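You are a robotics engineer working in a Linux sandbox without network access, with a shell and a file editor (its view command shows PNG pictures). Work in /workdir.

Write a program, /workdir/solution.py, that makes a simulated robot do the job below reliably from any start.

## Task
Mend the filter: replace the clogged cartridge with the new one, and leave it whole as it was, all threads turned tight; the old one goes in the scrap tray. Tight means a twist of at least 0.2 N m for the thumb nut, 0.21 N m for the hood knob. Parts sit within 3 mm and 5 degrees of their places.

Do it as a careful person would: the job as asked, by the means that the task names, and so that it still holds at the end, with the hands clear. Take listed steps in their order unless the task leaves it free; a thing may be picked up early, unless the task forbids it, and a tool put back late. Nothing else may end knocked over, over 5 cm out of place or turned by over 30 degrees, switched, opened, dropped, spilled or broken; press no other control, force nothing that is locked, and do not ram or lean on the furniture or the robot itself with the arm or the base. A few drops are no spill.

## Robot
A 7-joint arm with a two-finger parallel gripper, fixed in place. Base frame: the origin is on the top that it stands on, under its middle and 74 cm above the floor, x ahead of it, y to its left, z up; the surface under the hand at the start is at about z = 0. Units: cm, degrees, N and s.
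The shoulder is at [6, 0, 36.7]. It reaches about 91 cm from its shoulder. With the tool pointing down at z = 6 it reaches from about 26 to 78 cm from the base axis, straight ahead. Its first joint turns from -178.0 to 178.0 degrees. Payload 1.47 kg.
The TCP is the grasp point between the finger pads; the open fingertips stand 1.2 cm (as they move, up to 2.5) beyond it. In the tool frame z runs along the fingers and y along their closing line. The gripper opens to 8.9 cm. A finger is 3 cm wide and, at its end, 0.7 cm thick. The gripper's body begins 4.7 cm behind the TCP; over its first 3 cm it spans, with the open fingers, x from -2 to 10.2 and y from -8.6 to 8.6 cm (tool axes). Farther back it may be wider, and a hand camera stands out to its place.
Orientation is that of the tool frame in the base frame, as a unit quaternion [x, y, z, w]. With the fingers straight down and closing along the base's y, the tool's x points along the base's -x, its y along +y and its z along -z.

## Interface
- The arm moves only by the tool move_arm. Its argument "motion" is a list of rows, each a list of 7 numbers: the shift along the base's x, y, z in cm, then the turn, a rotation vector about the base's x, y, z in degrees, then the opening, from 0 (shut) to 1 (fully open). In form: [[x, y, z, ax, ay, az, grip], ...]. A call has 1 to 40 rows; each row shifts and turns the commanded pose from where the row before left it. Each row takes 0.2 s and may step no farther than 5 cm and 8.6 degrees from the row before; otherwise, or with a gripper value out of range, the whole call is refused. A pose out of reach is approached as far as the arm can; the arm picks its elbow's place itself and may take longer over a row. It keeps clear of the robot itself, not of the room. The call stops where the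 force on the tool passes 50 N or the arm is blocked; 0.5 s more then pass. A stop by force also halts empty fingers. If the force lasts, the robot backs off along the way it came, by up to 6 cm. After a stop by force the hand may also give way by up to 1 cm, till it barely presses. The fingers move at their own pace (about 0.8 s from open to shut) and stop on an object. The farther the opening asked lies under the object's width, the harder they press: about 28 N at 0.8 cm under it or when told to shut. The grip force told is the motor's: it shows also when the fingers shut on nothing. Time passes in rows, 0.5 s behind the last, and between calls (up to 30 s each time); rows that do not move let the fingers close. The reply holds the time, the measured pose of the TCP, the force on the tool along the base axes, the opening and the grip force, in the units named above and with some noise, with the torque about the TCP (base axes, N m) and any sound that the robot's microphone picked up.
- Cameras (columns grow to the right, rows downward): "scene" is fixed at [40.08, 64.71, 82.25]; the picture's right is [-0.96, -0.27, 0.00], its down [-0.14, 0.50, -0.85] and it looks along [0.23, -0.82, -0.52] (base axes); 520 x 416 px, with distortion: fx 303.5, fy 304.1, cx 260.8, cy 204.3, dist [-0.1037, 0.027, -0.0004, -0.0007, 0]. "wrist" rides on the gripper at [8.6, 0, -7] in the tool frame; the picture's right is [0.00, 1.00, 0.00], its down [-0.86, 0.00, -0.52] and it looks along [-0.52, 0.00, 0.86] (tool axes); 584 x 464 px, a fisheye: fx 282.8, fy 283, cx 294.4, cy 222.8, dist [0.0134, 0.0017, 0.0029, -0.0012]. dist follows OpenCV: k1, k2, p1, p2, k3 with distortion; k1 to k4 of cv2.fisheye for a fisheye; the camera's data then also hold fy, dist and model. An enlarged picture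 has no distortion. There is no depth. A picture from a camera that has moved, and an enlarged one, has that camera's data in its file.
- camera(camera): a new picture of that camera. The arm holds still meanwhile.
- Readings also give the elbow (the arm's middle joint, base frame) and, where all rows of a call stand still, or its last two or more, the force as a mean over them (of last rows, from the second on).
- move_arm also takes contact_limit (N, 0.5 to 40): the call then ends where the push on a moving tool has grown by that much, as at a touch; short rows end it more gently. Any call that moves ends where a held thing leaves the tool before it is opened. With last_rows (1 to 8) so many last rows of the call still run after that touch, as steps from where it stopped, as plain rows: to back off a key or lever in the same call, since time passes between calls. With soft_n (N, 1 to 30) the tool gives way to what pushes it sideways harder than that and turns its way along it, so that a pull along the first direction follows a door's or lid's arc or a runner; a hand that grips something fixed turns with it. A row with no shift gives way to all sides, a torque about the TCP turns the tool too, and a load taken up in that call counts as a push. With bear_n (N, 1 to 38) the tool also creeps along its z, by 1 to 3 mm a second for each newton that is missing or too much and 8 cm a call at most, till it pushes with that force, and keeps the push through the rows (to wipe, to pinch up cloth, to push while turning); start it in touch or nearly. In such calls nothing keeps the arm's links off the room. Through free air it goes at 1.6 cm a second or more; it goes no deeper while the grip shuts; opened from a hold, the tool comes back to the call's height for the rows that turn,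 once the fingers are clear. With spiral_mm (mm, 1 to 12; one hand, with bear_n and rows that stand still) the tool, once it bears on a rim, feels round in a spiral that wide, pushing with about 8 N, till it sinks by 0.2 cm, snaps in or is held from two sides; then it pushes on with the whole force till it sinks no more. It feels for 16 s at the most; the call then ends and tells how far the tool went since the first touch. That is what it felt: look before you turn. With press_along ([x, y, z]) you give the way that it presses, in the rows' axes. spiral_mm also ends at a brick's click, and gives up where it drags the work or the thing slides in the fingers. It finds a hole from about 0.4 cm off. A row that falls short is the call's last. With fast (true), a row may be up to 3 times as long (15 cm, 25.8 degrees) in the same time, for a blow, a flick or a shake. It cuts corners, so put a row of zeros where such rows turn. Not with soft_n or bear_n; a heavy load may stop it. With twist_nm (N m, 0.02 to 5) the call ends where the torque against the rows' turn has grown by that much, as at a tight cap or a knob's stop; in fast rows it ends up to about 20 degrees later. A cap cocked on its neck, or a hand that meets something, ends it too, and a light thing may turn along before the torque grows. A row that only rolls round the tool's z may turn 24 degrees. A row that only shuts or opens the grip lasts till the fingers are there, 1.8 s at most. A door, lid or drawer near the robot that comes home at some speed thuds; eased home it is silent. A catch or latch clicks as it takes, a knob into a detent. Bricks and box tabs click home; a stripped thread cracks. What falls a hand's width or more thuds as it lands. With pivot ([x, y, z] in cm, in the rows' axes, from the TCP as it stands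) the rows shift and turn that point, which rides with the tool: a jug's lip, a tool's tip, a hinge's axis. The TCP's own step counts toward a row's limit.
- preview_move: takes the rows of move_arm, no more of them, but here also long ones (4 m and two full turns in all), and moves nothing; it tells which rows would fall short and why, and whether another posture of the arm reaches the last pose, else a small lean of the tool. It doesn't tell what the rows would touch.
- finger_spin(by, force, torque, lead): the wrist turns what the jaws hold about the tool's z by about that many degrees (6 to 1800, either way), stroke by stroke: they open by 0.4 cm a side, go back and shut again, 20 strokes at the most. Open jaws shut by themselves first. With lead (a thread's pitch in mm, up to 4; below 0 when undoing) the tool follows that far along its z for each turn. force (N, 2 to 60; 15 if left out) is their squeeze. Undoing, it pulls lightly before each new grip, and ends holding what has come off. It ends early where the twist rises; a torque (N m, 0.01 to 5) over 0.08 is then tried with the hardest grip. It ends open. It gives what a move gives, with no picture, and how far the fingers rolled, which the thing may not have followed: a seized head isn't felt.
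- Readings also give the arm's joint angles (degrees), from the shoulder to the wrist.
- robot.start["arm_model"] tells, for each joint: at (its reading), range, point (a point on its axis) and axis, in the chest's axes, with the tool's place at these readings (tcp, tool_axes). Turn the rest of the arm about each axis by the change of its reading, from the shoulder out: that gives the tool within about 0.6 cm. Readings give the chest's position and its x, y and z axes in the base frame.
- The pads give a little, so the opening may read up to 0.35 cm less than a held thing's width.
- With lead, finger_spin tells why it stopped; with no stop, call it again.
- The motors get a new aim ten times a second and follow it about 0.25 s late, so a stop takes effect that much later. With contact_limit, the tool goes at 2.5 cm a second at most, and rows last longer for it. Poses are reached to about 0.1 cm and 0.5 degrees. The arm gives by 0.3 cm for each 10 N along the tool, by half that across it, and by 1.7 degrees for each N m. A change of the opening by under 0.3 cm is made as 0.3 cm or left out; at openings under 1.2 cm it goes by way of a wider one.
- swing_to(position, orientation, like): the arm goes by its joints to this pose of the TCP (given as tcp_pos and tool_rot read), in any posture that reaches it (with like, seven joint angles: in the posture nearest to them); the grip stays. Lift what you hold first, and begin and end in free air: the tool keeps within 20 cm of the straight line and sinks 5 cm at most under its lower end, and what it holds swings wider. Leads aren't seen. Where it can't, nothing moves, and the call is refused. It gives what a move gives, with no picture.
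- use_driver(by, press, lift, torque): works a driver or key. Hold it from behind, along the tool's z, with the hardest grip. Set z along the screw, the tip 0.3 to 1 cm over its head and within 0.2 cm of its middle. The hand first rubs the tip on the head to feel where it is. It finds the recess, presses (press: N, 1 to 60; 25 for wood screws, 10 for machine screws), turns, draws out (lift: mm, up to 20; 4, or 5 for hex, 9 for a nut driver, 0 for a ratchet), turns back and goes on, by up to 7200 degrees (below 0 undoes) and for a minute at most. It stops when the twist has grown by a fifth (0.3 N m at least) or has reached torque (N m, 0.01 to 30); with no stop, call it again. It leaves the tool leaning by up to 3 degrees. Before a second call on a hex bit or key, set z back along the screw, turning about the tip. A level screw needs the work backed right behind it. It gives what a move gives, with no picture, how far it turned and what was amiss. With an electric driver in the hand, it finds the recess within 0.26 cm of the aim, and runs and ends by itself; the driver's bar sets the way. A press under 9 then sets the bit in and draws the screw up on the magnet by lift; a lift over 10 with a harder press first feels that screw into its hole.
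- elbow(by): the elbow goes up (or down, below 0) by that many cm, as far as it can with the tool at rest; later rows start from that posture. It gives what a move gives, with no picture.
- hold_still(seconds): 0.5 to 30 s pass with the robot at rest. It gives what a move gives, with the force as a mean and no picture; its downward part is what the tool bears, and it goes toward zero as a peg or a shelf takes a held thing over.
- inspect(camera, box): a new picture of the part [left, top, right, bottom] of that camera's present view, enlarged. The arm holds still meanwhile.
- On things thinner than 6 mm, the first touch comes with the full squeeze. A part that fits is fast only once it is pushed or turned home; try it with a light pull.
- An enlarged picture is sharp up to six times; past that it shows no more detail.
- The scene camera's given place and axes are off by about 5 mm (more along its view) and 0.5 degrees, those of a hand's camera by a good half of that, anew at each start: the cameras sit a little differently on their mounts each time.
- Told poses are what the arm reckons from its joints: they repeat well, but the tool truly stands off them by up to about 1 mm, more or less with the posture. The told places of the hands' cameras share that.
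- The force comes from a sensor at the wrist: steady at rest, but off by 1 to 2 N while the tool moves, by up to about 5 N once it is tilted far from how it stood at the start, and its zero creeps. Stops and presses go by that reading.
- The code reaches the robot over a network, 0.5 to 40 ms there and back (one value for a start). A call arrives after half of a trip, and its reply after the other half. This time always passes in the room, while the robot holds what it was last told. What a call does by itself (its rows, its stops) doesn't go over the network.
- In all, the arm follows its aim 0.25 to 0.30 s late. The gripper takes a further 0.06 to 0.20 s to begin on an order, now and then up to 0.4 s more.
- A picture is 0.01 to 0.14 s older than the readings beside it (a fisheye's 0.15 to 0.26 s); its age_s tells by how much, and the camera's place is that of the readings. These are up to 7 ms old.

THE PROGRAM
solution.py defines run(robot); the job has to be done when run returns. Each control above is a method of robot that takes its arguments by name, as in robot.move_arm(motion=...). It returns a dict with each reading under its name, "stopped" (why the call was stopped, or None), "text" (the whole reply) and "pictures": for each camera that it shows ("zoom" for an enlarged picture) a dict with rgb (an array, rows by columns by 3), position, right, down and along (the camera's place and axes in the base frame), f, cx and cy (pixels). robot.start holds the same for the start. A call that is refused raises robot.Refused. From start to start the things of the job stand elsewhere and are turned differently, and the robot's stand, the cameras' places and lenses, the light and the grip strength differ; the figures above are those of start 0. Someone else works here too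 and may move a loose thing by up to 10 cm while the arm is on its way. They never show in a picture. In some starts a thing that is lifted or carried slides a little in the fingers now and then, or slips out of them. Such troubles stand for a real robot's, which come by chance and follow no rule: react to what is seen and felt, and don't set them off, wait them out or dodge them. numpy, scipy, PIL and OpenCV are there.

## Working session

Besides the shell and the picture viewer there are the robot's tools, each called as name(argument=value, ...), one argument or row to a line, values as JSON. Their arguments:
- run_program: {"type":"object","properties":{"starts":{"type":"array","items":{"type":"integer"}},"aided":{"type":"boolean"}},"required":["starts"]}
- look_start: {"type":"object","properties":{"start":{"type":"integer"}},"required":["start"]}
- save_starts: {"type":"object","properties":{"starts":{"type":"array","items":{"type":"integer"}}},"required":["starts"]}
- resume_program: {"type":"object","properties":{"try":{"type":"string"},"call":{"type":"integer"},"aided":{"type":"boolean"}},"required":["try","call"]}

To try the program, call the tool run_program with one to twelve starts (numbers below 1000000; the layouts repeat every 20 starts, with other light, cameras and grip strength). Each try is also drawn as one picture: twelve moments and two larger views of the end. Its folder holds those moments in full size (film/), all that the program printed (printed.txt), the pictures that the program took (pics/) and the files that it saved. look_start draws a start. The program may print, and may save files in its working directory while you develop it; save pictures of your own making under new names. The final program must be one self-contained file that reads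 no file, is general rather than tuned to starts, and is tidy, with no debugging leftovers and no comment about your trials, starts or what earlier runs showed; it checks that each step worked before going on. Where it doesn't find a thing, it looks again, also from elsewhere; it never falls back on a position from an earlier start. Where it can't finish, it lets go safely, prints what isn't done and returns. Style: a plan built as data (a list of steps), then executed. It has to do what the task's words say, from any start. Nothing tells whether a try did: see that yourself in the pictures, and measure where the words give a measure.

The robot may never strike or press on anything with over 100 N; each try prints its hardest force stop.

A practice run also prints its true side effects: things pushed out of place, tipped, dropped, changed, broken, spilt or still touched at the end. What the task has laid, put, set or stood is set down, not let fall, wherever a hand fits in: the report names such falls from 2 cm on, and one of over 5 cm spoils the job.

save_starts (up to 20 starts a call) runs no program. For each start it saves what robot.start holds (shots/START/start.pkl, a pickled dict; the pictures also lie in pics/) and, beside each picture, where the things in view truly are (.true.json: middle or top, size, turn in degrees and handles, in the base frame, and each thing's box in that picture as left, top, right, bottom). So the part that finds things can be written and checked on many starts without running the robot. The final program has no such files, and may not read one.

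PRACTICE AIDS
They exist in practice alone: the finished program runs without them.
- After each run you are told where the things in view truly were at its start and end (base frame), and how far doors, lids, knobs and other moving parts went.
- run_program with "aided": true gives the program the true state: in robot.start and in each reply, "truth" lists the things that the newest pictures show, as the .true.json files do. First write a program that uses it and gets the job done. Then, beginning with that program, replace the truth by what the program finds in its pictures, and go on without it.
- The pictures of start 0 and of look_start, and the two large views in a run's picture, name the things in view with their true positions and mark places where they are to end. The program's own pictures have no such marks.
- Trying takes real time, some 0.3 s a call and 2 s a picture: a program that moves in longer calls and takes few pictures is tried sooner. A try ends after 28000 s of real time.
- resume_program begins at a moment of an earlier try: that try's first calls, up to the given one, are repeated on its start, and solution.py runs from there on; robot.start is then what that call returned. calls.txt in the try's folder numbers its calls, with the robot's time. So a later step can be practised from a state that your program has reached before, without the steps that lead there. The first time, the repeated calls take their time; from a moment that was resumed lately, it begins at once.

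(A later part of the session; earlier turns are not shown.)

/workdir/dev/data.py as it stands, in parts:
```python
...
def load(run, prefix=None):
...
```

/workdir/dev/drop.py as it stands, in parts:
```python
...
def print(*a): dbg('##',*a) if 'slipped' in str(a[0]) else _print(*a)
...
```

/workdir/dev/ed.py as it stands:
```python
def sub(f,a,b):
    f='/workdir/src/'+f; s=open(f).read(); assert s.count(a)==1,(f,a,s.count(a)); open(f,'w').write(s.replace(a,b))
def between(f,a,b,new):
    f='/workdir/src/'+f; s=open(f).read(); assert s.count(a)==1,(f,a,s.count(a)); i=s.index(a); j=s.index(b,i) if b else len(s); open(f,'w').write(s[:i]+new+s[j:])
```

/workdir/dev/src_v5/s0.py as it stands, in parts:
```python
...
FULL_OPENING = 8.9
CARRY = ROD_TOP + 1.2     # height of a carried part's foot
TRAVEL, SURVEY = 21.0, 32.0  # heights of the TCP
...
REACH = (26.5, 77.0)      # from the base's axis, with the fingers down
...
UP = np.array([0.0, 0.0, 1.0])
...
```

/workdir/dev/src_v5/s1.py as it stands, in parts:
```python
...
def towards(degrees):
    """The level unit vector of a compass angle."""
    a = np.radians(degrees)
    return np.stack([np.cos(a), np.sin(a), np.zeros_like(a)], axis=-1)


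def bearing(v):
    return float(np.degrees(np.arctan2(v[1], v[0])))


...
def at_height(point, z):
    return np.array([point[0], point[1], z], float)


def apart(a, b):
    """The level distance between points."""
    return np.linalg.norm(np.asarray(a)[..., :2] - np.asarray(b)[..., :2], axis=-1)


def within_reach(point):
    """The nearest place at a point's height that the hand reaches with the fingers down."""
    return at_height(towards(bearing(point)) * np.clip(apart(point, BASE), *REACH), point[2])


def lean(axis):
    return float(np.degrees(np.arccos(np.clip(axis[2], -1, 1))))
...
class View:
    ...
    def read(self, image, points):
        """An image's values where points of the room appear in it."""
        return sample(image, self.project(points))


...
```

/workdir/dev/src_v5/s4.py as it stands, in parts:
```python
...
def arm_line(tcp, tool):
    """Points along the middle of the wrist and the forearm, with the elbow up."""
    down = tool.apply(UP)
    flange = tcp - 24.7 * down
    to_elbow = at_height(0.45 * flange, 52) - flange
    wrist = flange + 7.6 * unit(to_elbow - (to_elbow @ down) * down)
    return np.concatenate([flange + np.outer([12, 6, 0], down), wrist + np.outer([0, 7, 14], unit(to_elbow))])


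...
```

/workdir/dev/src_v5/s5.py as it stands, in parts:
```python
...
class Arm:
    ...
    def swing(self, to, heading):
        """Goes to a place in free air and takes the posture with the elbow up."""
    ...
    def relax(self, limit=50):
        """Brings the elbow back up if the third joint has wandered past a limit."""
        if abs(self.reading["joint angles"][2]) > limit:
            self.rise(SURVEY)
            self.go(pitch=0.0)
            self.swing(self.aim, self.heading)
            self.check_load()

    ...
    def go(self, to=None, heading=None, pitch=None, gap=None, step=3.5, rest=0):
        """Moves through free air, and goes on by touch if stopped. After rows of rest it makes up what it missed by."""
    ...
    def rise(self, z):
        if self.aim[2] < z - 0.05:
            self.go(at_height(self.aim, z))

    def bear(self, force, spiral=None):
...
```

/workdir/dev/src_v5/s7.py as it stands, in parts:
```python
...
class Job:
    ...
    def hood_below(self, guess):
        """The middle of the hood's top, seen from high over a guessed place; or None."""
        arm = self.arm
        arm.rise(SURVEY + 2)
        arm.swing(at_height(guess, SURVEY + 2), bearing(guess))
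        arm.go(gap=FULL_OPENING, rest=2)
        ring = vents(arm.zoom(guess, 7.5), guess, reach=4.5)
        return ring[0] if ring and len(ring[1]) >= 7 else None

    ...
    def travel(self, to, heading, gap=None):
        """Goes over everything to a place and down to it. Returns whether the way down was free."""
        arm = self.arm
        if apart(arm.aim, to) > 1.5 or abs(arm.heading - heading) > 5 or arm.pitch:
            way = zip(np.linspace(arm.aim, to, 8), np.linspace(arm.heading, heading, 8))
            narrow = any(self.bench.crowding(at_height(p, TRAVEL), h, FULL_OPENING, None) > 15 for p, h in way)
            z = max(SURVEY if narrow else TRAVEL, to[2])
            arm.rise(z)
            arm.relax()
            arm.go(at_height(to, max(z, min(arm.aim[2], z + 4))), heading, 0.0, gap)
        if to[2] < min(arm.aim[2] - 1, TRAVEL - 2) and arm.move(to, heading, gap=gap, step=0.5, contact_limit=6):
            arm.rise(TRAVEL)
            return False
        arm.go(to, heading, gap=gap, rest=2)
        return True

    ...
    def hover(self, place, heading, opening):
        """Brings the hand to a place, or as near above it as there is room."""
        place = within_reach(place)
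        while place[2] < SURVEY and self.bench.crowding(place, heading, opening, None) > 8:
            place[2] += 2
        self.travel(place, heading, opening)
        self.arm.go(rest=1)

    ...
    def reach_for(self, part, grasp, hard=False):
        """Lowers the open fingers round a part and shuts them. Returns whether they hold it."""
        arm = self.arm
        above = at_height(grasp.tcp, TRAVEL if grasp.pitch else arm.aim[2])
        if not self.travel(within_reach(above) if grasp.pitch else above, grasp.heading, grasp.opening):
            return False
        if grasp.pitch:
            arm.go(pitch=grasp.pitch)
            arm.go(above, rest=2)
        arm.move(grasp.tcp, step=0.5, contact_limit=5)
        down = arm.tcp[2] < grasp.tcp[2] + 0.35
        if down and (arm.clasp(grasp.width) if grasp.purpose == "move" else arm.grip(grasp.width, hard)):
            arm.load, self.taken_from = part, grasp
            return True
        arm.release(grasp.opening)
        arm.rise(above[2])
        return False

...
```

run_program(
  starts=[88,89,90,91,92,93,94,95,96,97,98,99],
  aided=true,
)

```text
start 88: the program ran to its end; ended at 862 s after 570 calls; force stops 0; side effects: none; picture: runs/039_start88/film.png
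truly, at the start (base frame, cm): new cartridge middle [41.9, 5.5, 2.8], turned -76.0 degrees; filter hood middle [51.0, -7.0, 7.6], turned 180.0 degrees; hood knob middle [51.0, -7.0, 13.1], turned 180.0 degrees; scrap top [34.5, -5.5, 0.4], turned 180.0 degrees; scrap tray middle [34.5, -5.5, 1.5], turned 180.0 degrees
truly, at the end (base frame, cm): filter hood middle [51.0, -7.0, 7.6], turned 177.0 degrees; hood knob middle [51.0, -7.0, 13.1], turned 81.0 degrees; clogged cartridge middle [34.2, -5.2, 3.2], turned -176.0 degrees; scrap top [34.5, -5.5, 0.4], turned 180.0 degrees; scrap tray middle [34.5, -5.5, 1.5], turned 180.0 degrees; leaflet middle [25.1, -31.9, 13.3], turned -174.0 degrees

start 89: the program ran to its end; ended at 894 s after 583 calls; force stops 0; side effects: none; picture: runs/039_start89/film.png
truly, at the start (base frame, cm): new cartridge middle [55.8, -9.0, 2.8], turned 162.0 degrees; filter hood middle [46.0, -12.0, 7.6], turned 180.0 degrees; hood knob middle [46.0, -12.0, 13.1], turned 180.0 degrees; scrap top [29.5, -10.5, 0.4], turned 180.0 degrees; scrap tray middle [29.5, -10.5, 1.5], turned 180.0 degrees
truly, at the end (base frame, cm): filter hood middle [46.0, -12.0, 7.6], turned 180.0 degrees; hood knob middle [46.0, -12.0, 13.1], turned 57.0 degrees; clogged cartridge middle [29.1, -10.2, 3.2], turned -179.0 degrees; scrap top [29.5, -10.5, 0.4], turned 180.0 degrees; scrap tray middle [29.5, -10.5, 1.5], turned 180.0 degrees

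start 90: the program ran to its end; ended at 903 s after 586 calls; force stops 0; side effects: none; picture: runs/039_start90/film.png
truly, at the start (base frame, cm): new cartridge middle [59.3, -21.5, 2.8], turned 29.0 degrees; filter hood middle [46.0, -17.0, 7.6], turned 180.0 degrees; hood knob middle [46.0, -17.0, 13.1], turned 180.0 degrees; scrap top [29.5, -15.5, 0.4], turned 180.0 degrees; scrap tray middle [29.5, -15.5, 1.5], turned 180.0 degrees; leaflet middle [22.2, -46.0, 13.3], turned -165.0 degrees
truly, at the end (base frame, cm): filter hood middle [46.0, -17.0, 7.6], turned -180.0 degrees; hood knob middle [46.0, -17.0, 13.1], turned -153.0 degrees; clogged cartridge middle [29.3, -15.2, 3.2], turned -158.0 degrees; scrap top [29.5, -15.5, 0.4], turned 180.0 degrees; scrap tray middle [29.5, -15.5, 1.5], turned 180.0 degrees; leaflet middle [22.2, -46.0, 13.3], turned -165.0 degrees

start 91: the program ran to its end; ended at 896 s after 588 calls; force stops 0; side effects: none; picture: runs/039_start91/film.png
truly, at the start (base frame, cm): new cartridge middle [63.8, -21.0, 2.8], turned -167.0 degrees; filter hood middle [46.0, -17.0, 7.6], turned 180.0 degrees; hood knob middle [46.0, -17.0, 13.1], turned 180.0 degrees; scrap top [29.5, -15.5, 0.4], turned 180.0 degrees; scrap tray middle [29.5, -15.5, 1.5], turned 180.0 degrees; leaflet middle [14.8, -39.4, 13.3], turned 168.0 degrees
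truly, at the end (base frame, cm): filter hood middle [46.0, -17.0, 7.6], turned -179.0 degrees; hood knob middle [46.0, -17.0, 13.1], turned 51.0 degrees; clogged cartridge middle [29.4, -15.2, 3.2], turned 176.0 degrees; scrap top [29.5, -15.5, 0.4], turned 180.0 degrees; scrap tray middle [29.5, -15.5, 1.5], turned 180.0 degrees; leaflet middle [14.8, -39.4, 13.3], turned 168.0 degrees

start 92: the program ran to its end; ended at 893 s after 568 calls; force stops 0; side effects: none; picture: runs/039_start92/film.png
truly, at the start (base frame, cm): new cartridge middle [75.4, 11.6, 2.8], turned 16.0 degrees; filter hood middle [56.0, -2.0, 7.6], turned 180.0 degrees; hood knob middle [56.0, -2.0, 13.1], turned 180.0 degrees; scrap top [39.5, -0.5, 0.4], turned 180.0 degrees
truly, at the end (base frame, cm): filter hood middle [56.0, -2.0, 7.6], turned -180.0 degrees; hood knob middle [56.0, -2.0, 13.1], turned -105.0 degrees; clogged cartridge middle [39.3, -0.2, 3.2], turned -175.0 degrees; scrap top [39.5, -0.5, 0.4], turned 180.0 degrees; scrap tray middle [39.5, -0.5, 1.5], turned 180.0 degrees

start 93: the program ran to its end; ended at 871 s after 571 calls; force stops 0; side effects: none; picture: runs/039_start93/film.png
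truly, at the start (base frame, cm): new cartridge middle [62.4, -5.4, 2.8], turned 96.0 degrees; filter hood middle [51.0, 3.0, 7.6], turned 180.0 degrees; hood knob middle [51.0, 3.0, 13.1], turned 180.0 degrees; scrap top [34.5, 4.5, 0.4], turned 180.0 degrees; leaflet middle [25.2, -23.7, 13.3], turned -177.0 degrees; scrap tray middle [34.5, 4.5, 1.5], turned 180.0 degrees
truly, at the end (base frame, cm): filter hood middle [51.0, 2.9, 7.6], turned 180.0 degrees; hood knob middle [51.0, 3.0, 13.1], turned 18.0 degrees; clogged cartridge middle [34.1, 4.5, 3.2], turned -170.0 degrees; scrap top [34.5, 4.5, 0.4], turned 180.0 degrees; scrap tray middle [34.5, 4.5, 1.5], turned 180.0 degrees; leaflet middle [25.2, -23.7, 13.3], turned -177.0 degrees

start 94: the program ran to its end; ended at 848 s after 568 calls; force stops 0; side effects: none; picture: runs/039_start94/film.png
truly, at the start (base frame, cm): new cartridge middle [56.1, -15.2, 2.8], turned -157.0 degrees; filter hood middle [46.0, -7.0, 7.6], turned 180.0 degrees; hood knob middle [46.0, -7.0, 13.1], turned 180.0 degrees; scrap top [29.5, -5.5, 0.4], turned 180.0 degrees; scrap tray middle [29.5, -5.5, 1.5], turned 180.0 degrees
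truly, at the end (base frame, cm): filter hood middle [45.9, -7.0, 7.6], turned 180.0 degrees; hood knob middle [46.0, -7.0, 13.1], turned -123.0 degrees; clogged cartridge middle [29.1, -5.5, 3.2], turned -164.0 degrees; scrap top [29.5, -5.5, 0.4], turned 180.0 degrees; scrap tray middle [29.5, -5.5, 1.5], turned 180.0 degrees

start 95: the program ran to its end; ended at 866 s after 569 calls; force stops 0; side effects: none; picture: runs/039_start95/film.png
truly, at the start (base frame, cm): new cartridge middle [69.3, 15.8, 2.8], turned 120.0 degrees; filter hood middle [56.0, -2.0, 7.6], turned 180.0 degrees; hood knob middle [56.0, -2.0, 13.1], turned 180.0 degrees; scrap top [39.5, -0.5, 0.4], turned 180.0 degrees
truly, at the end (base frame, cm): filter hood middle [56.0, -2.0, 7.6], turned -180.0 degrees; hood knob middle [56.0, -2.0, 13.1], turned 66.0 degrees; clogged cartridge middle [39.1, -0.7, 3.2], turned 177.0 degrees; scrap top [39.5, -0.5, 0.4], turned 180.0 degrees; scrap tray middle [39.5, -0.5, 1.5], turned 180.0 degrees; leaflet middle [32.7, -21.7, 13.3], turned 176.0 degrees

start 96: the program ran to its end; ended at 1089 s after 680 calls; force stops 0; side effects: none; picture: runs/039_start96/film.png
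truly, at the start (base frame, cm): new cartridge middle [49.2, -17.9, 2.8], turned 161.0 degrees; filter hood middle [46.0, -7.0, 7.6], turned 180.0 degrees; hood knob middle [46.0, -7.0, 13.1], turned 180.0 degrees; scrap top [29.5, -5.5, 0.4], turned 180.0 degrees; scrap tray middle [29.5, -5.5, 1.5], turned 180.0 degrees; leaflet middle [18.7, -36.3, 13.3], turned 164.0 degrees
truly, at the end (base frame, cm): filter hood middle [46.0, -7.0, 7.6], turned 178.0 degrees; hood knob middle [46.0, -7.0, 13.1], turned -31.0 degrees; clogged cartridge middle [29.4, -5.4, 3.2], turned 176.0 degrees; scrap top [29.5, -5.5, 0.4], turned 180.0 degrees; scrap tray middle [29.5, -5.5, 1.5], turned 180.0 degrees
The hood knob slipped out of the fingers; looking for it.

start 97: the program ran to its end; ended at 1137 s after 708 calls; force stops 0; side effects: none; picture: runs/039_start97/film.png
truly, at the start (base frame, cm): new cartridge middle [41.9, -16.3, 2.8], turned 125.0 degrees; filter hood middle [51.0, -7.0, 7.6], turned 180.0 degrees; hood knob middle [51.0, -7.0, 13.1], turned 180.0 degrees; scrap top [34.5, -5.5, 0.4], turned 180.0 degrees; leaflet middle [32.7, -42.1, 13.3], turned 173.0 degrees
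truly, at the end (base frame, cm): filter hood middle [51.0, -7.0, 7.6], turned 180.0 degrees; hood knob middle [51.0, -7.0, 13.1], turned -120.0 degrees; clogged cartridge middle [34.2, -5.3, 3.2], turned -174.0 degrees; scrap top [34.5, -5.5, 0.4], turned 180.0 degrees; scrap tray middle [34.5, -5.5, 1.5], turned 180.0 degrees
The thumb nut slipped out of the fingers; looking for it.

start 98: the program ran to its end; ended at 99 s after 88 calls; force stops 0; side effects: none; picture: runs/039_start98/film.png
truly, at the start (base frame, cm): new cartridge middle [68.8, -24.4, 2.8], turned -30.0 degrees; filter hood middle [56.0, -17.0, 7.6], turned 180.0 degrees; hood knob middle [56.0, -17.0, 13.1], turned 180.0 degrees; scrap top [39.5, -15.5, 0.4], turned 180.0 degrees; leaflet middle [20.3, -33.4, 13.3], turned 180.0 degrees; scrap tray middle [39.5, -15.5, 1.5], turned 180.0 degrees
truly, at the end (base frame, cm): new cartridge middle [68.8, -24.4, 2.8], turned -30.0 degrees; filter hood middle [56.0, -17.0, 7.6], turned 180.0 degrees; hood knob middle [56.0, -17.0, 13.1], turned 180.0 degrees; scrap top [39.5, -15.5, 0.4], turned 180.0 degrees; scrap tray middle [39.5, -15.5, 1.5], turned 180.0 degrees
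Stopped: the hood knob could not be gripped on the filter. Not done: take off the hood knob; take off the hood; take off the thumb nut; take off the clamp disc; put the clogged cartridge in the scrap tray; put on the new cartridge; put on the clamp disc; screw on the thumb nut; tighten the thumb nut; put on the hood; turn the hood as it was; screw on the hood knob; tighten the hood knob; see that the hood has stayed in place.

start 99: the program ran to its end; ended at 906 s after 600 calls; force stops 0; side effects: none; picture: runs/039_start99/film.png
truly, at the start (base frame, cm): new cartridge middle [65.1, -0.1, 2.8], turned 126.0 degrees; filter hood middle [46.0, -17.0, 7.6], turned 180.0 degrees; hood knob middle [46.0, -17.0, 13.1], turned 180.0 degrees; scrap top [29.5, -15.5, 0.4], turned 180.0 degrees; leaflet middle [29.0, -43.9, 13.3], turned 162.0 degrees; scrap tray middle [29.5, -15.5, 1.5], turned 180.0 degrees
truly, at the end (base frame, cm): filter hood middle [46.0, -17.0, 7.6], turned 180.0 degrees; hood knob middle [46.0, -17.0, 13.1], turned 63.0 degrees; clogged cartridge middle [29.3, -15.5, 3.2], turned 177.0 degrees; scrap top [29.5, -15.5, 0.4], turned 180.0 degrees; scrap tray middle [29.5, -15.5, 1.5], turned 180.0 degrees; leaflet middle [29.0, -43.9, 13.3], turned 162.0 degrees
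The filter hood slipped out of the fingers; looking for it.
```

```bash
cd /workdir; grep -v "^ *\. " runs/039_start98/dbg.txt | cut -c1-170 | head -70; cat dev/c5.py
```

```text
   TRUTH new cartridge [68.8, -24.4, 2.8] yaw -30.0 tilt 0
   TRUTH filter hood [56.0, -17.0, 7.6] yaw 180.0 tilt 0
   TRUTH hood knob [56.0, -17.0, 13.1] yaw 180.0 tilt 0
   TRUTH scrap tray [39.5, -15.5, 1.5] yaw 180.0 tilt 0
= hood_guesses ([ 55.  -17.   12.1], [ 14.  -27.   12.1])
> hood_below [ 55.  -17.   12.1]
< hood_below [ 55.54 -16.81  12.1 ]
> measure_filter [ 55.54 -16.81  12.1 ]
  = calibrate ([ 0.58 -0.15 -0.77 -0.    0.   -0.  ], [ 56.05 -16.86   0.  ], 0.25)
< measure_filter True
## Done: find the filter
> find_tray (., ., .)
  = tray_outline ([ 39.18 -15.36   0.  ], [6.87 5.  ], 0.00)
> search new cartridge [ 56.05 -16.86   0.  ] (., ., .)
  = colour_spots ([ 69.55 -24.36   4.  ], [ 40.55 -39.36   2.  ], [ 58.55 -14.36   2.  ])
  > seen_anyhow new cartridge [ 69.55 -24.36   4.  ] 21.00
    > close_view new cartridge [ 69.55 -24.36   4.  ] 30.70 21.00
      > hover [ 71.42 -23.25  21.  ] 30.70 6.00
    < close_view .
    > close_view new cartridge [ 69.55 -24.36   4.  ] -39.30 21.00
      > hover [ 71.24 -25.74  21.  ] -39.30 6.00
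    < close_view .
    = recognise (tridge@[ 68.9  -24.2   -0.04] lean 0/11, 0.97)
    = has_colour True
    > right_way_round tridge@[ 68.9  -24.2   -0.04] lean 0/11
    < right_way_round tridge@[ 68.9  -24.2   -0.04] lean 0/11
  < seen_anyhow tridge@[ 68.9  -24.2   -0.04] lean 0/11
< search tridge@[ 68.9  -24.2   -0.04] lean 0/11
## Done: find the scrap tray and the new cartridge
> choose_parking hood knob
  = parking ([56.05 -6.36  0.  ], 43.52)
< choose_parking ([56.05 -6.36  0.  ], 43.52)
> fetch hood knob 43.52
  > unscrew hood knob
    > grip_on_rod hood knob -106.74
      > seen_on_rod hood knob
        = fit_shifted (d knob@[ 56.05 -16.86  12.18] lean 0/0, 0.78, 122)
        = has_colour True
      < seen_on_rod d knob@[ 55.73 -16.67  11.78] lean 0/0
      > reach_for hood knob grasp [ 56.1 -16.9  15. ] h-107 w3.2 p0 turn0 True
      < reach_for False
      > seen_on_rod hood knob
        = fit_shifted (d knob@[ 56.05 -16.86  12.18] lean 0/0, 0.72, 122)
        = has_colour True
      < seen_on_rod d knob@[ 55.7  -16.66  11.77] lean 0/0
      > reach_for hood knob grasp [ 56.1 -16.9  15. ] h-82 w3.2 p0 turn0 True
      < reach_for False
      > seen_on_rod hood knob
        = fit_shifted (d knob@[ 56.05 -16.86  12.16] lean 0/0, 0.80, 122)
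        = has_colour True
      < seen_on_rod d knob@[ 55.72 -16.66  11.76] lean 0/0
      > reach_for hood knob grasp [ 56.1 -16.9  15. ] h-57 w3.2 p0 turn0 True
      < reach_for False
## Stopped: the hood knob could not be gripped on the filter. Not done: take off the hood knob; take off the hood; take off the thumb nut; take off the clamp disc; put th
> withdraw
exec(open('dev/lib.py').read())
import sys
ims=[]
for spec in sys.argv[1:]:
    run,name,x,y=spec.split(',')
    Z=[z for z in zooms(run) if z['who']=='close_view' and name in z['part'] and apart(z['point'],[float(x),float(y),0])<2.5]
    print(spec,len(Z),[ (z['view'].tcp.round(0),round(bearing(z['view'].tool.apply([1,0,0])))) for z in Z[:2]])
    ims.append(np.vstack([cv2.resize(z['view'].rgb,(320,320),interpolation=cv2.INTER_AREA) for z in Z[:2]]))
cv2.imwrite('/tmp/a.png',np.hstack(ims)[...,::-1])
```

```bash
cd /workdir; sed -n 5,40p runs/039_start98/dbg.txt | cut -c1-200; grep -n -A8 -m1 "> reach_for" runs/039_start98/dbg.txt | cut -c1-200; echo; grep -h -m1 -B0 "contact_limit=3" runs/03[2-9]_*/dbg.txt | sed -E 's/.*\[[^,]*, [^,]*, ([0-9.]+)\] h.*F (\[.*\]) Tz.*/\1 \2/' | sort -n | awk '{printf "%s ", $1}'; echo;  grep -h "= calibrate" runs/03[2-9]_*/dbg.txt | sed -E 's/.*calibrate \(\[ *([-0-9.]+) +([-0-9.]+) +([-0-9.]+).*/\3/' | sort -n | tr '\n' ' '
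```

```text
   TRUTH scrap tray [39.5, -15.5, 1.5] yaw 180.0 tilt 0
. 2 camera
= hood_guesses ([ 55.  -17.   12.1], [ 14.  -27.   12.1])
> hood_below [ 55.  -17.   12.1]
  . 3 t4 [55.06, -16.98, 34.01] h-17 p0.1 F [0.1, -0.1, 0.1] Tz 0.0 o 8.88 0.0 
  . 4 t5 [55.04, -16.98, 34.01] h-17 p0.1 F [0.1, 0.0, 0.0] Tz -0.01 o 8.88 0.1 
  . 5 inspect
< hood_below [ 55.54 -16.81  12.1 ]
> measure_filter [ 55.54 -16.81  12.1 ]
  . 6 t7 [55.54, -16.82, 19.48] h-17 p-0.2 F [0.0, -0.1, 0.2] Tz 0.01 o 0.0 22.8 
  . 7 t11 [55.57, -16.83, 16.51] h-17 p-0.1 F [-0.4, -0.2, 0.9] Tz 0.0 o 0.0 22.5 contact_limit=3 stopped in row 17: the force on the tool changed b
  . 8 t12 [55.48, -16.8, 19.06] h-17 p-0.1 F [0.3, 0.2, -0.2] Tz 0.01 o 0.0 22.9 
  . 9 t13 [55.52, -16.82, 19.08] h-17 p-0.1 F [0.2, 0.1, 0.0] Tz 0.0 o 8.88 0.1 
  . 10 t14 [55.52, -16.82, 19.08] h-17 p-0.1 F [0.2, -0.1, 0.1] Tz -0.01 o 8.88 0.1 
  . 11 t15 [55.59, -16.76, 19.21] h-17 p-0.1 F [0.0, -0.1, -0.1] Tz 0.01 o 8.88 0.0 
  . 12 inspect
  . 13 t17 [55.57, -16.83, 19.21] h83 p-0.2 F [0.2, 0.1, -0.3] Tz -0.01 o 8.88 0.0 
  . 14 t18 [55.57, -16.82, 19.2] h83 p-0.1 F [0.0, 0.1, -0.2] Tz 0.0 o 8.88 0.0 
  . 15 t19 [55.54, -16.77, 19.12] h83 p-0.1 F [0.1, 0.1, -0.2] Tz 0.0 o 8.88 0.1 
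  . 16 inspect
  . 17 t20 [55.54, -16.76, 19.11] h33 p-0.1 F [0.0, 0.0, -0.1] Tz 0.0 o 8.88 0.1 
  . 18 t22 [55.51, -16.78, 16.68] h33 p-0.1 F [0.2, 0.0, 0.0] Tz 0.0 o 8.88 0.1 
  . 19 inspect
  . 20 t23 [55.54, -16.79, 16.66] h3 p0.0 F [0.1, -0.1, 0.0] Tz 0.0 o 8.88 0.1 
  . 21 t24 [55.52, -16.72, 26.12] h3 p0.0 F [0.0, -0.1, -0.1] Tz 0.0 o 8.88 0.0 
  . 22 t25 [55.52, -16.89, 26.12] h3 p0.0 F [0.0, -0.1, 0.0] Tz 0.0 o 8.88 0.1 
  . 23 inspect
  . 24 t27 [55.56, -16.88, 26.14] h-67 p-0.3 F [0.1, -0.1, -0.1] Tz -0.01 o 8.88 0.1 
  . 25 t28 [55.52, -16.84, 16.66] h-67 p-0.3 F [0.1, -0.1, 0.0] Tz -0.01 o 8.88 0.1 
  . 26 inspect
  . 27 t30 [55.54, -16.86, 16.66] h-117 p-0.1 F [0.0, -0.3, 0.1] Tz 0.0 o 8.88 0.1 
  . 28 t31 [55.56, -16.86, 19.09] h-117 p-0.1 F [0.0, 0.1, 0.1] Tz 0.0 o 8.88 0.0 
  . 29 t32 [55.56, -16.87, 19.23] h-117 p-0.1 F [0.1, 0.1, 0.0] Tz 0.0 o 8.88 0.0 
  . 30 t33 [55.48, -16.82, 19.12] h-117 p-0.1 F [0.0, 0.0, 0.1] Tz -0.01 o 8.88 0.1 
  . 31 inspect
  = calibrate ([ 0.58 -0.15 -0.77 -0.    0.   -0.  ], [ 56.05 -16.86   0.  ], 0.25)
102:      > reach_for hood knob grasp [ 56.1 -16.9  15. ] h-107 w3.2 p0 turn0 True
103-        . 63 t75 [69.41, -24.51, 30.18] h-41 p-0.3 F [0.2, -0.3, 0.1] Tz -0.01 o 4.4 0.1  out of reach, approached as far as the arm can: row 1 (row 1: joint 4 at its end
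104-        . 64 t76 [69.41, -24.51, 30.17] h-41 p-0.2 F [0.2, -0.2, 0.0] Tz -0.01 o 4.4 0.1  out of reach, approached as far as the arm can: row 2 (row 2: joint 4 at its end
105-        . 65 t77 [69.41, -24.51, 30.17] h-41 p-0.2 F [0.2, -0.1, 0.1] Tz -0.01 o 4.4 0.1 contact_limit=5  out of reach, approached as far as the arm can: row 2 (row 2: joint 4 at its end
106-        . 66 t78 [69.57, -24.5, 30.16] h-41 p-0.2 F [0.2, 0.0, -0.1] Tz 0.0 o 4.4 0.1 
107-      < reach_for False
108-      . 67 t79 [69.53, -24.46, 30.13] h-42 p-0.3 F [0.2, -0.1, 0.1] Tz 0.0 o 8.88 0.1  out of reach, approached as far as the arm can: row 1 (row 1: joint 4 at its end
109-      . 68 t80 [69.53, -24.46, 30.14] h-42 p-0.3 F [0.1, -0.1, 0.1] Tz 0.01 o 8.88 0.0  out of reach, approached as far as the arm can: row 2 (row 2: joint 4 at its end
110-      > seen_on_rod hood knob

-- -- -- -- -- -- -- -- -- -- -- -- -- -- -- -- -- -- -- -- -- -- -- -- -- -- -- -- -- -- -- -- -- -- -- -- -- -- -- -- -- -- -- -- -- -- -- -- -- -- -- -- -- -- -- -- -- -- -- -- -- -- -- -- -- 16.36 16.36 16.39 16.39 16.41 16.41 16.41 16.43 16.44 16.44 16.44 16.44 16.45 16.45 16.45 16.45 16.45 16.45 16.45 16.45 16.45 16.46 16.46 16.46 16.46 16.46 16.46 16.46 16.46 16.46 16.47 16.47 16.47 16.47 16.47 16.47 16.47 16.47 16.47 16.47 16.47 16.47 16.47 16.47 16.48 16.48 16.48 16.48 16.49 16.49 16.49 16.49 16.49 16.5 16.5 16.5 16.51 16.51 16.52 16.53 16.53 16.54 16.54 16.56 16.57 16.58 
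-0.77 -0.71 -0.65 -0.62 -0.61 -0.55 -0.54 -0.52 -0.47 -0.46 -0.44 -0.44 -0.42 -0.33 -0.33 -0.3 -0.26 -0.26 -0.24 -0.19 -0.17 -0.17 -0.16 -0.16 -0.16 -0.14 -0.09 -0.09 -0.07 -0.06 -0.05 -0.05 -0.04 -0.04 0.06 0.06 0.07 0.08 0.09 0.13 0.14 0.17 0.18 0.19 0.2 0.21 0.21 0.22 0.23 0.26 0.27 0.28 0.28 0.34 0.36 0.39 0.41 0.41 0.49 0.55 0.55 0.59 0.64 0.68 0.75 0.77 
```

```bash
cd /workdir; python3 - <<'E'
import pickle,numpy as np
R=pickle.load(open('runs/039_start98/rec.pkl','rb'))
for i in range(40,66):
    n,k,r=R[i]
    if n in('move_arm','swing_to'):
        t=[l for l in r['text'].split('\n') if 'reach' in l]
        print(i,n,len(k.get('motion',[])),r['tcp_pos'],r['joint angles'],r['elbow'],(t or [''])[0][40:260] if i<57 else '')
print([ (j['range']) for j in R[0][2]['arm_model']['joints']] if 'joints' in R[0][2]['arm_model'] else R[0][2]['arm_model'])
E
echo; for d in runs/03[2-9]_*; do [ -f $d/dbg.txt ] && n=$(grep -c "out of reach" $d/dbg.txt) && echo -n "${d#runs/}:$n "; done
```

```text
41 move_arm 16 [55.78, -11.84, 32.03] [-22.2, 8.3, 9.4, 108.1, -1.6, 63.5, -105.6] [15.01, -2.7, 64.9] 
44 move_arm 8 [71.51, -23.19, 25.04] [-18.8, 54.1, -1.6, 48.5, 1.4, 77.5, -50.6] [31.29, -8.8, 49.6] 
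45 move_arm 4 [71.44, -23.18, 20.96] [-18.8, 54.7, -1.5, 54.2, 1.3, 71.3, -50.8] [31.5, -8.79, 49.41] 
46 move_arm 3 [71.42, -23.33, 21.04] [-18.9, 54.8, -1.5, 53.8, 1.3, 71.5, -50.9] [31.5, -8.89, 49.31] 
47 move_arm 2 [71.42, -23.33, 21.05] [-18.9, 54.8, -1.5, 53.8, 1.3, 71.5, -50.9] [31.5, -8.89, 49.31] 
48 move_arm 2 [71.44, -23.18, 21.05] [-18.8, 54.6, -1.5, 54.1, 1.3, 71.4, -50.8] [31.41, -8.81, 49.4] 
50 move_arm 9 [71.24, -25.77, 21.02] [-15.9, 58.1, -12.4, 48.8, 11.0, 74.1, 13.6] [32.21, -8.71, 47.8] 
51 move_arm 3 [71.26, -25.71, 21.08] [-15.9, 58.0, -12.4, 48.9, 11.0, 74.1, 13.5] [32.2, -8.59, 47.92] 
52 move_arm 2 [71.26, -25.71, 21.08] [-15.9, 58.0, -12.4, 48.9, 11.0, 74.1, 13.5] [32.2, -8.59, 47.92] 
54 move_arm 3 [71.11, -25.68, 30.01] [-19.7, 64.2, -9.4, 22.3, 8.5, 93.7, 15.9] [32.72, -10.39, 44.82] 
55 move_arm 6 [69.48, -24.63, 29.97] [-21.8, 78.0, -7.5, -4.4, 7.7, 106.2, 18.4] [33.41, -11.7, 37.69] rm can: row 1 (row 1: joint 4 at its end (1 is at the shoulder); short by 0.8 cm and 0.0 degrees)
56 move_arm 8 [69.34, -24.49, 30.13] [-21.8, 77.4, -7.4, -3.5, 7.8, 106.5, 17.8] [33.41, -11.7, 38.03] rm can: row 2 (row 2: joint 4 at its end (1 is at the shoulder); short by 3.0 cm and 0.0 degrees)
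58 move_arm 10 [69.41, -24.56, 30.13] [-21.6, 77.6, -7.8, -3.8, 7.4, 106.3, 17.9] [33.4, -11.59, 37.91] 
59 move_arm 12 [69.45, -24.54, 30.13] [-21.8, 77.8, -7.5, -4.2, 7.7, 106.3, 18.4] [33.41, -11.72, 37.79] 
60 move_arm 5 [69.39, -24.48, 30.09] [-21.8, 77.3, -7.4, -3.3, 7.7, 106.4, 18.3] [33.39, -11.6, 38.0] 
61 move_arm 9 [69.47, -24.6, 30.12] [-21.8, 77.8, -7.5, -4.1, 7.6, 106.2, 18.3] [33.41, -11.7, 37.8] 
63 move_arm 9 [69.41, -24.51, 30.18] [-21.7, 77.5, -7.5, -3.8, 7.7, 106.4, 19.4] [33.4, -11.61, 37.9] 
64 move_arm 12 [69.41, -24.51, 30.17] [-21.7, 77.5, -7.4, -3.8, 7.7, 106.4, 19.9] [33.4, -11.61, 37.9] 
65 move_arm 40 [69.41, -24.51, 30.17] [-21.7, 77.5, -7.4, -3.8, 7.7, 106.4, 19.9] [33.4, -11.61, 37.9] 
{'at': [-37.41, -22.6, 4.69, 129.96, 2.02, 72.59, 146.2], 'range': [[-175.0, 175.0], [-116.0, 118.0], [-175.0, 175.0], [-3.0, 181.0], [-175.0, 175.0], [-95.0, 178.0], [-175.0, 175.0]], 'point': [[6.0, 0.0, 0.0], [6.0, 0.0, 0.0], [-2.94, 6.84, 27.05], [1.15, 4.25, 29.06], [30.43, -14.93, 26.2], [30.43, -14.93, 26.2], [36.77, -19.12, 16.5]], 'axis': [[0.0, 0.0, 1.0], [0.6075, 0.7944, 0.0], [-0.3053, 0.2334, 0.9232], [0.5454, 0.8376, -0.0314], [0.7944, -0.5285, -0.2994], [0.5545, 0.8322, 0.0021], [0.001, 0.0019, -1.0]], 'slides': [False, False, False, False, False, False, False], 'tcp': [36.78, -19.1, 1.52], 'tool_axes': [[-1.0, -0.0021, -0.001], [-0.0021, 1.0, 0.0019], [0.001, 0.0019, -1.0]]}

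033_start32:2 033_start37:7 034_start24:24 034_start27:2 034_start52:4 034_start53:31 034_start56:11 034_start58:23 035_start32:2 035_start35:3 035_start37:1 035_start60:2 035_start61:4 035_start62:11 035_start63:18 037_start72:1 039_start92:1 039_start98:23 
```

```bash
cd /workdir; python3 - <<'E'
import pickle,glob,numpy as np
from scipy.spatial.transform import Rotation
ch=set(); rows=[]
for f in sorted(glob.glob('runs/03[79]_*/rec.pkl')):
    R=pickle.load(open(f,'rb')); s=R[0][2]
    ch.add((tuple(np.round(s['chest position'],1)),tuple(s['arm_model']['point'][0]) if 'point' in s['arm_model'] else None))
    J=np.array([r['joint angles']+r['tcp_pos'] for n,k,r in R if isinstance(r,dict) and 'joint angles' in r])
    i=J[:,3].argmin(); p=J[i,7:]
    D=np.hypot(np.hypot(p[0]-6,p[1])-7.6,p[2]+24.7-36.7)
    print(f[5:16],'j4 min %.0f D %.1f'%(J[i,3],D),p,'j4 max %.0f j3 %.0f j5 %.0f j7 %.0f'%(J[:,3].max(),abs(J[:,2]).max(),abs(J[:,4]).max(),abs(J[:,6]).max()))
print(ch)
E
grep -n "REACH\b" src/*.py | grep -v "self.REACH"; grep -n "within_reach" src/*.py | cut -c1-150
```

```text
037_start64 j4 min 66 D 60.4 [ 54.07 -46.15  24.95] j4 max 144 j3 64 j5 44 j7 131
037_start65 j4 min 88 D 54.7 [ 62.19 -18.81  30.08] j4 max 172 j3 31 j5 20 j7 122
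037_start66 j4 min 76 D 58.1 [ 66.26 -17.75  30.04] j4 max 168 j3 35 j5 34 j7 128
037_start67 j4 min 96 D 52.4 [ 61.15 -13.75  29.92] j4 max 164 j3 49 j5 32 j7 155
037_start68 j4 min 74 D 58.6 [ 67.94 -13.22  30.03] j4 max 166 j3 68 j5 48 j7 124
037_start69 j4 min 90 D 53.9 [ 64.04 -15.01  24.94] j4 max 172 j3 29 j5 26 j7 144
037_start70 j4 min 87 D 55.1 [ 61.14 -22.91  29.99] j4 max 168 j3 24 j5 15 j7 110
037_start71 j4 min 70 D 59.4 [ 66.17 -22.38  29.94] j4 max 168 j3 27 j5 20 j7 131
037_start72 j4 min 26 D 64.9 [75.73 14.2  24.99] j4 max 158 j3 41 j5 34 j7 137
037_start73 j4 min 70 D 59.4 [70.21 -0.31 29.95] j4 max 166 j3 60 j5 35 j7 143
037_start74 j4 min 101 D 50.4 [ 58.07 -16.8   29.89] j4 max 176 j3 44 j5 32 j7 138
037_start75 j4 min 53 D 62.6 [71.64 16.22 29.92] j4 max 157 j3 65 j5 41 j7 127
039_start88 j4 min 74 D 58.5 [ 67.93 -13.08  30.  ] j4 max 166 j3 70 j5 45 j7 134
039_start89 j4 min 106 D 48.7 [ 55.07 -19.7   29.98] j4 max 173 j3 67 j5 47 j7 132
039_start90 j4 min 87 D 55.2 [ 61.21 -22.86  29.99] j4 max 168 j3 28 j5 15 j7 144
039_start91 j4 min 69 D 59.7 [ 66.28 -22.94  30.09] j4 max 168 j3 49 j5 37 j7 144
039_start92 j4 min 18 D 64.9 [76.15 11.11 25.97] j4 max 157 j3 36 j5 24 j7 129
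039_start93 j4 min 89 D 54.3 [64.48 -6.48 29.93] j4 max 166 j3 41 j5 36 j7 132
039_start94 j4 min 101 D 50.5 [ 58.2  -16.7   29.91] j4 max 175 j3 44 j5 30 j7 138
039_start95 j4 min 54 D 62.7 [71.63 16.27 30.04] j4 max 157 j3 30 j5 23 j7 134
039_start96 j4 min 83 D 51.1 [61.29 -4.04 29.89] j4 max 174 j3 34 j5 93 j7 162
039_start97 j4 min 52 D 57.8 [68.5  -0.76 29.93] j4 max 166 j3 55 j5 88 j7 160
039_start98 j4 min -5 D 63.1 [ 69.54 -24.25  30.2 ] j4 max 130 j3 17 j5 11 j7 146
039_start99 j4 min 79 D 57.3 [68.04  0.62 30.01] j4 max 168 j3 62 j5 38 j7 130
{((np.float64(0.0), np.float64(0.0), np.float64(36.7)), (6.0, 0.0, 0.0))}
src/s0.py:60:REACH = (26.5, 77.0)      # from the base's axis, with the fingers down
src/s1.py:32:    return at_height(towards(bearing(point)) * np.clip(apart(point, BASE), *REACH), point[2])
src/s4.py:29:    REACH = 45
src/s6.py:135:        roll, stretch = abs(heading - bearing(tcp)), max(apart(line[2], BASE) - REACH[1], 0)
src/s6.py:227:        in_reach = (apart(points, BASE) > REACH[0] - 8) & (apart(points, BASE) < REACH[1] + 12)
src/s7.py:436:        strain = np.maximum(REACH[0] + 1.5 - radius, 0) + np.maximum(radius - REACH[1] + 1.5, 0)
src/s1.py:30:def within_reach(point):
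src/s5.py:125:        over = within_reach(at_height(to, self.aim[2]))
src/s7.py:138:        place = within_reach(place)
src/s7.py:262:        if not self.travel(within_reach(above) if grasp.pitch else above, grasp.heading, grasp.opening):
```

```bash
cd /workdir; python3 - <<'E'
exec(open('dev/ed.py').read())
sub('s0.py','''REACH = (26.5, 77.0)      # from the base's axis, with the fingers down
BASE = np.zeros(3)
''','''REACH = (26.5, 77.0)      # from the base's axis, with the fingers down near the bench
BASE, SHOULDER = np.zeros(3), np.array([6.0, 0.0, 36.7])
HAND_LENGTH, WRIST_OFFSET = 24.7, 7.6
STRETCH = 63.4            # from the shoulder to the wrist at most, so that the elbow stays bent
''')
sub('s1.py','''    """The nearest place at a point's height that the hand reaches with the fingers down."""
    return at_height(towards(bearing(point)) * np.clip(apart(point, BASE), *REACH), point[2])
''','''    """The nearest place at a point's height that the hand reaches with the fingers down."""
    level = towards(bearing(point)) * max(apart(point, BASE), REACH[0]) - at_height(SHOULDER, 0)
    farthest = WRIST_OFFSET + np.sqrt(STRETCH ** 2 - (point[2] + HAND_LENGTH - SHOULDER[2]) ** 2)
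    return at_height(SHOULDER + level * min(farthest / np.linalg.norm(level), 1), point[2])
''')
sub('s4.py','tcp - 24.7 * down','tcp - HAND_LENGTH * down')
sub('s4.py','flange + 7.6 * unit','flange + WRIST_OFFSET * unit')
sub('s6.py','max(apart(line[2], BASE) - REACH[1], 0)','max(np.linalg.norm(line[3] - SHOULDER) - STRETCH, 0)')
sub('s5.py','''        """Brings the elbow back up if the third joint has wandered past a limit."""
        if abs(self.reading["joint angles"][2]) > limit:
''','''        """Brings the elbow back up if the third joint has wandered past a limit, or the arm is stretched out."""
        joints = self.reading["joint angles"]
        if abs(joints[2]) > limit or joints[3] < 28:
''')
sub('s5.py','''            self.swing(self.aim, self.heading)
''','''            self.swing(within_reach(self.aim), self.heading)
''')
sub('s5.py','''        if self.aim[2] < z - 0.05:
            self.go(at_height(self.aim, z))
''','''        """Goes up to a height; far out, it draws in once it is well over the bench."""
        if self.aim[2] < z - 0.05:
            top = at_height(self.aim, z)
            if apart(top, within_reach(top)) > 0.3:
                self.go(at_height(top, np.clip(self.aim[2], min(z, CARRY), z)))
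                top = top if self.pitch else within_reach(top)
            self.go(top)
''')
sub('s7.py','''        arm.swing(at_height(guess, SURVEY + 2), bearing(guess))''','''        arm.swing(within_reach(at_height(guess, SURVEY + 2)), bearing(guess))''')
sub('s7.py','''            arm.go(at_height(to, max(z, min(arm.aim[2], z + 4))), heading, 0.0, gap)''','''            arm.go(within_reach(at_height(to, np.clip(arm.aim[2], z, z + 4))), heading, 0.0, gap)''')
sub('s7.py','''            place[2] += 2
''','''            place = within_reach(place + 2 * UP)
''')
sub('s7.py','''        above = at_height(grasp.tcp, TRAVEL if grasp.pitch else arm.aim[2])
        if not self.travel(within_reach(above) if grasp.pitch else above, grasp.heading, grasp.opening):
''','''        above = at_height(grasp.tcp, TRAVEL if grasp.pitch else min(arm.aim[2], TRAVEL))
        if not self.travel(within_reach(above) if grasp.pitch else above, grasp.heading, grasp.opening):
''')
E
grep -n "arm.go(\|self.go(" src/s7.py | cut -c1-160
```

```text
33:                arm.go(rest=2)
42:        arm.go(gap=FULL_OPENING, rest=2)
50:        arm.go(at_height(top, touch + 3), gap=0.0)
57:            arm.go(heading=azimuth + roll, gap=FULL_OPENING)
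58:            arm.go(top + over * UP, rest=2)
76:            arm.go(at_height(middle + 5 * towards(azimuth + roll), SURVEY), azimuth + roll, 0.0, FULL_OPENING, rest=2)
123:            arm.go(within_reach(at_height(to, np.clip(arm.aim[2], z, z + 4))), heading, 0.0, gap)
127:        arm.go(to, heading, gap=gap, rest=2)
142:        self.arm.go(rest=1)
265:            arm.go(pitch=grasp.pitch)
266:            arm.go(above, rest=2)
292:        arm.go(heading=heading)
357:            arm.go(at_height(tcp, arm.aim[2]), heading)
359:            arm.go(at_height(tcp, TRAVEL), pitch=pitch, rest=2)
378:        arm.go(pitch=0.0)
386:        arm.go(at_height(tcp, high), heading)
388:            arm.go(at_height(tcp, high), rest=2)
392:        arm.go(foot + (part.height + HOVER) * UP)
450:                arm.go(at_height(spot, arm.aim[2]), heading, rest=2)
456:                arm.go(at_height(arm.aim, TRAVEL + 4), rest=2)
476:        arm.go()
492:        arm.go(at_height(self.axis, CARRY + part.hold), heading, rest=2)
495:        arm.go(at_height(self.axis, CARRY) + offset, pitch=tilt)
523:                    arm.go(at_height(arm.aim, CARRY + offset[2]), step=1.0)
614:                arm.go(at_height(grasp.tcp, arm.aim[2]), grasp.heading, grasp.pitch)
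```

```bash
cd /workdir; python3 - <<'E'
exec(open('dev/ed.py').read())
sub('s7.py','''            arm.go(at_height(middle + 5 * towards(azimuth + roll), SURVEY), azimuth + roll, 0.0, FULL_OPENING, rest=2)
''','''            place = within_reach(at_height(middle + 5 * towards(azimuth + roll), SURVEY))
            arm.go(place, azimuth + roll, 0.0, FULL_OPENING, rest=2)
''')
sub('s7.py','''                arm.go(at_height(arm.aim, TRAVEL + 4), rest=2)
''','''                arm.go(within_reach(at_height(arm.aim, TRAVEL + 4)), rest=2)
''')
E
cat > dev/jr.py <<'E'
import pickle,glob,sys,numpy as np
for f in sorted(sum([glob.glob(f'/workdir/runs/{a}_*/rec.pkl') for a in sys.argv[1:]],[])):
    R=pickle.load(open(f,'rb'))
    J=np.array([r['joint angles']+r['tcp_pos'] for n,k,r in R if isinstance(r,dict) and 'joint angles' in r])
    i=J[:,3].argmin(); oor=sum('out of reach' in r['text'] for n,k,r in R if n=='move_arm' and isinstance(r,dict))
    print(f.split('/')[3][-7:],'j4 %.0f..%.0f'%(J[i,3],J[:,3].max()),J[i,7:],'j3 %.0f j7 %.0f oor %d'%(abs(J[:,2]).max(),abs(J[:,6]).max(),oor))
E
dev/mk.sh dev/tail.py
```

```text
(no output)
```

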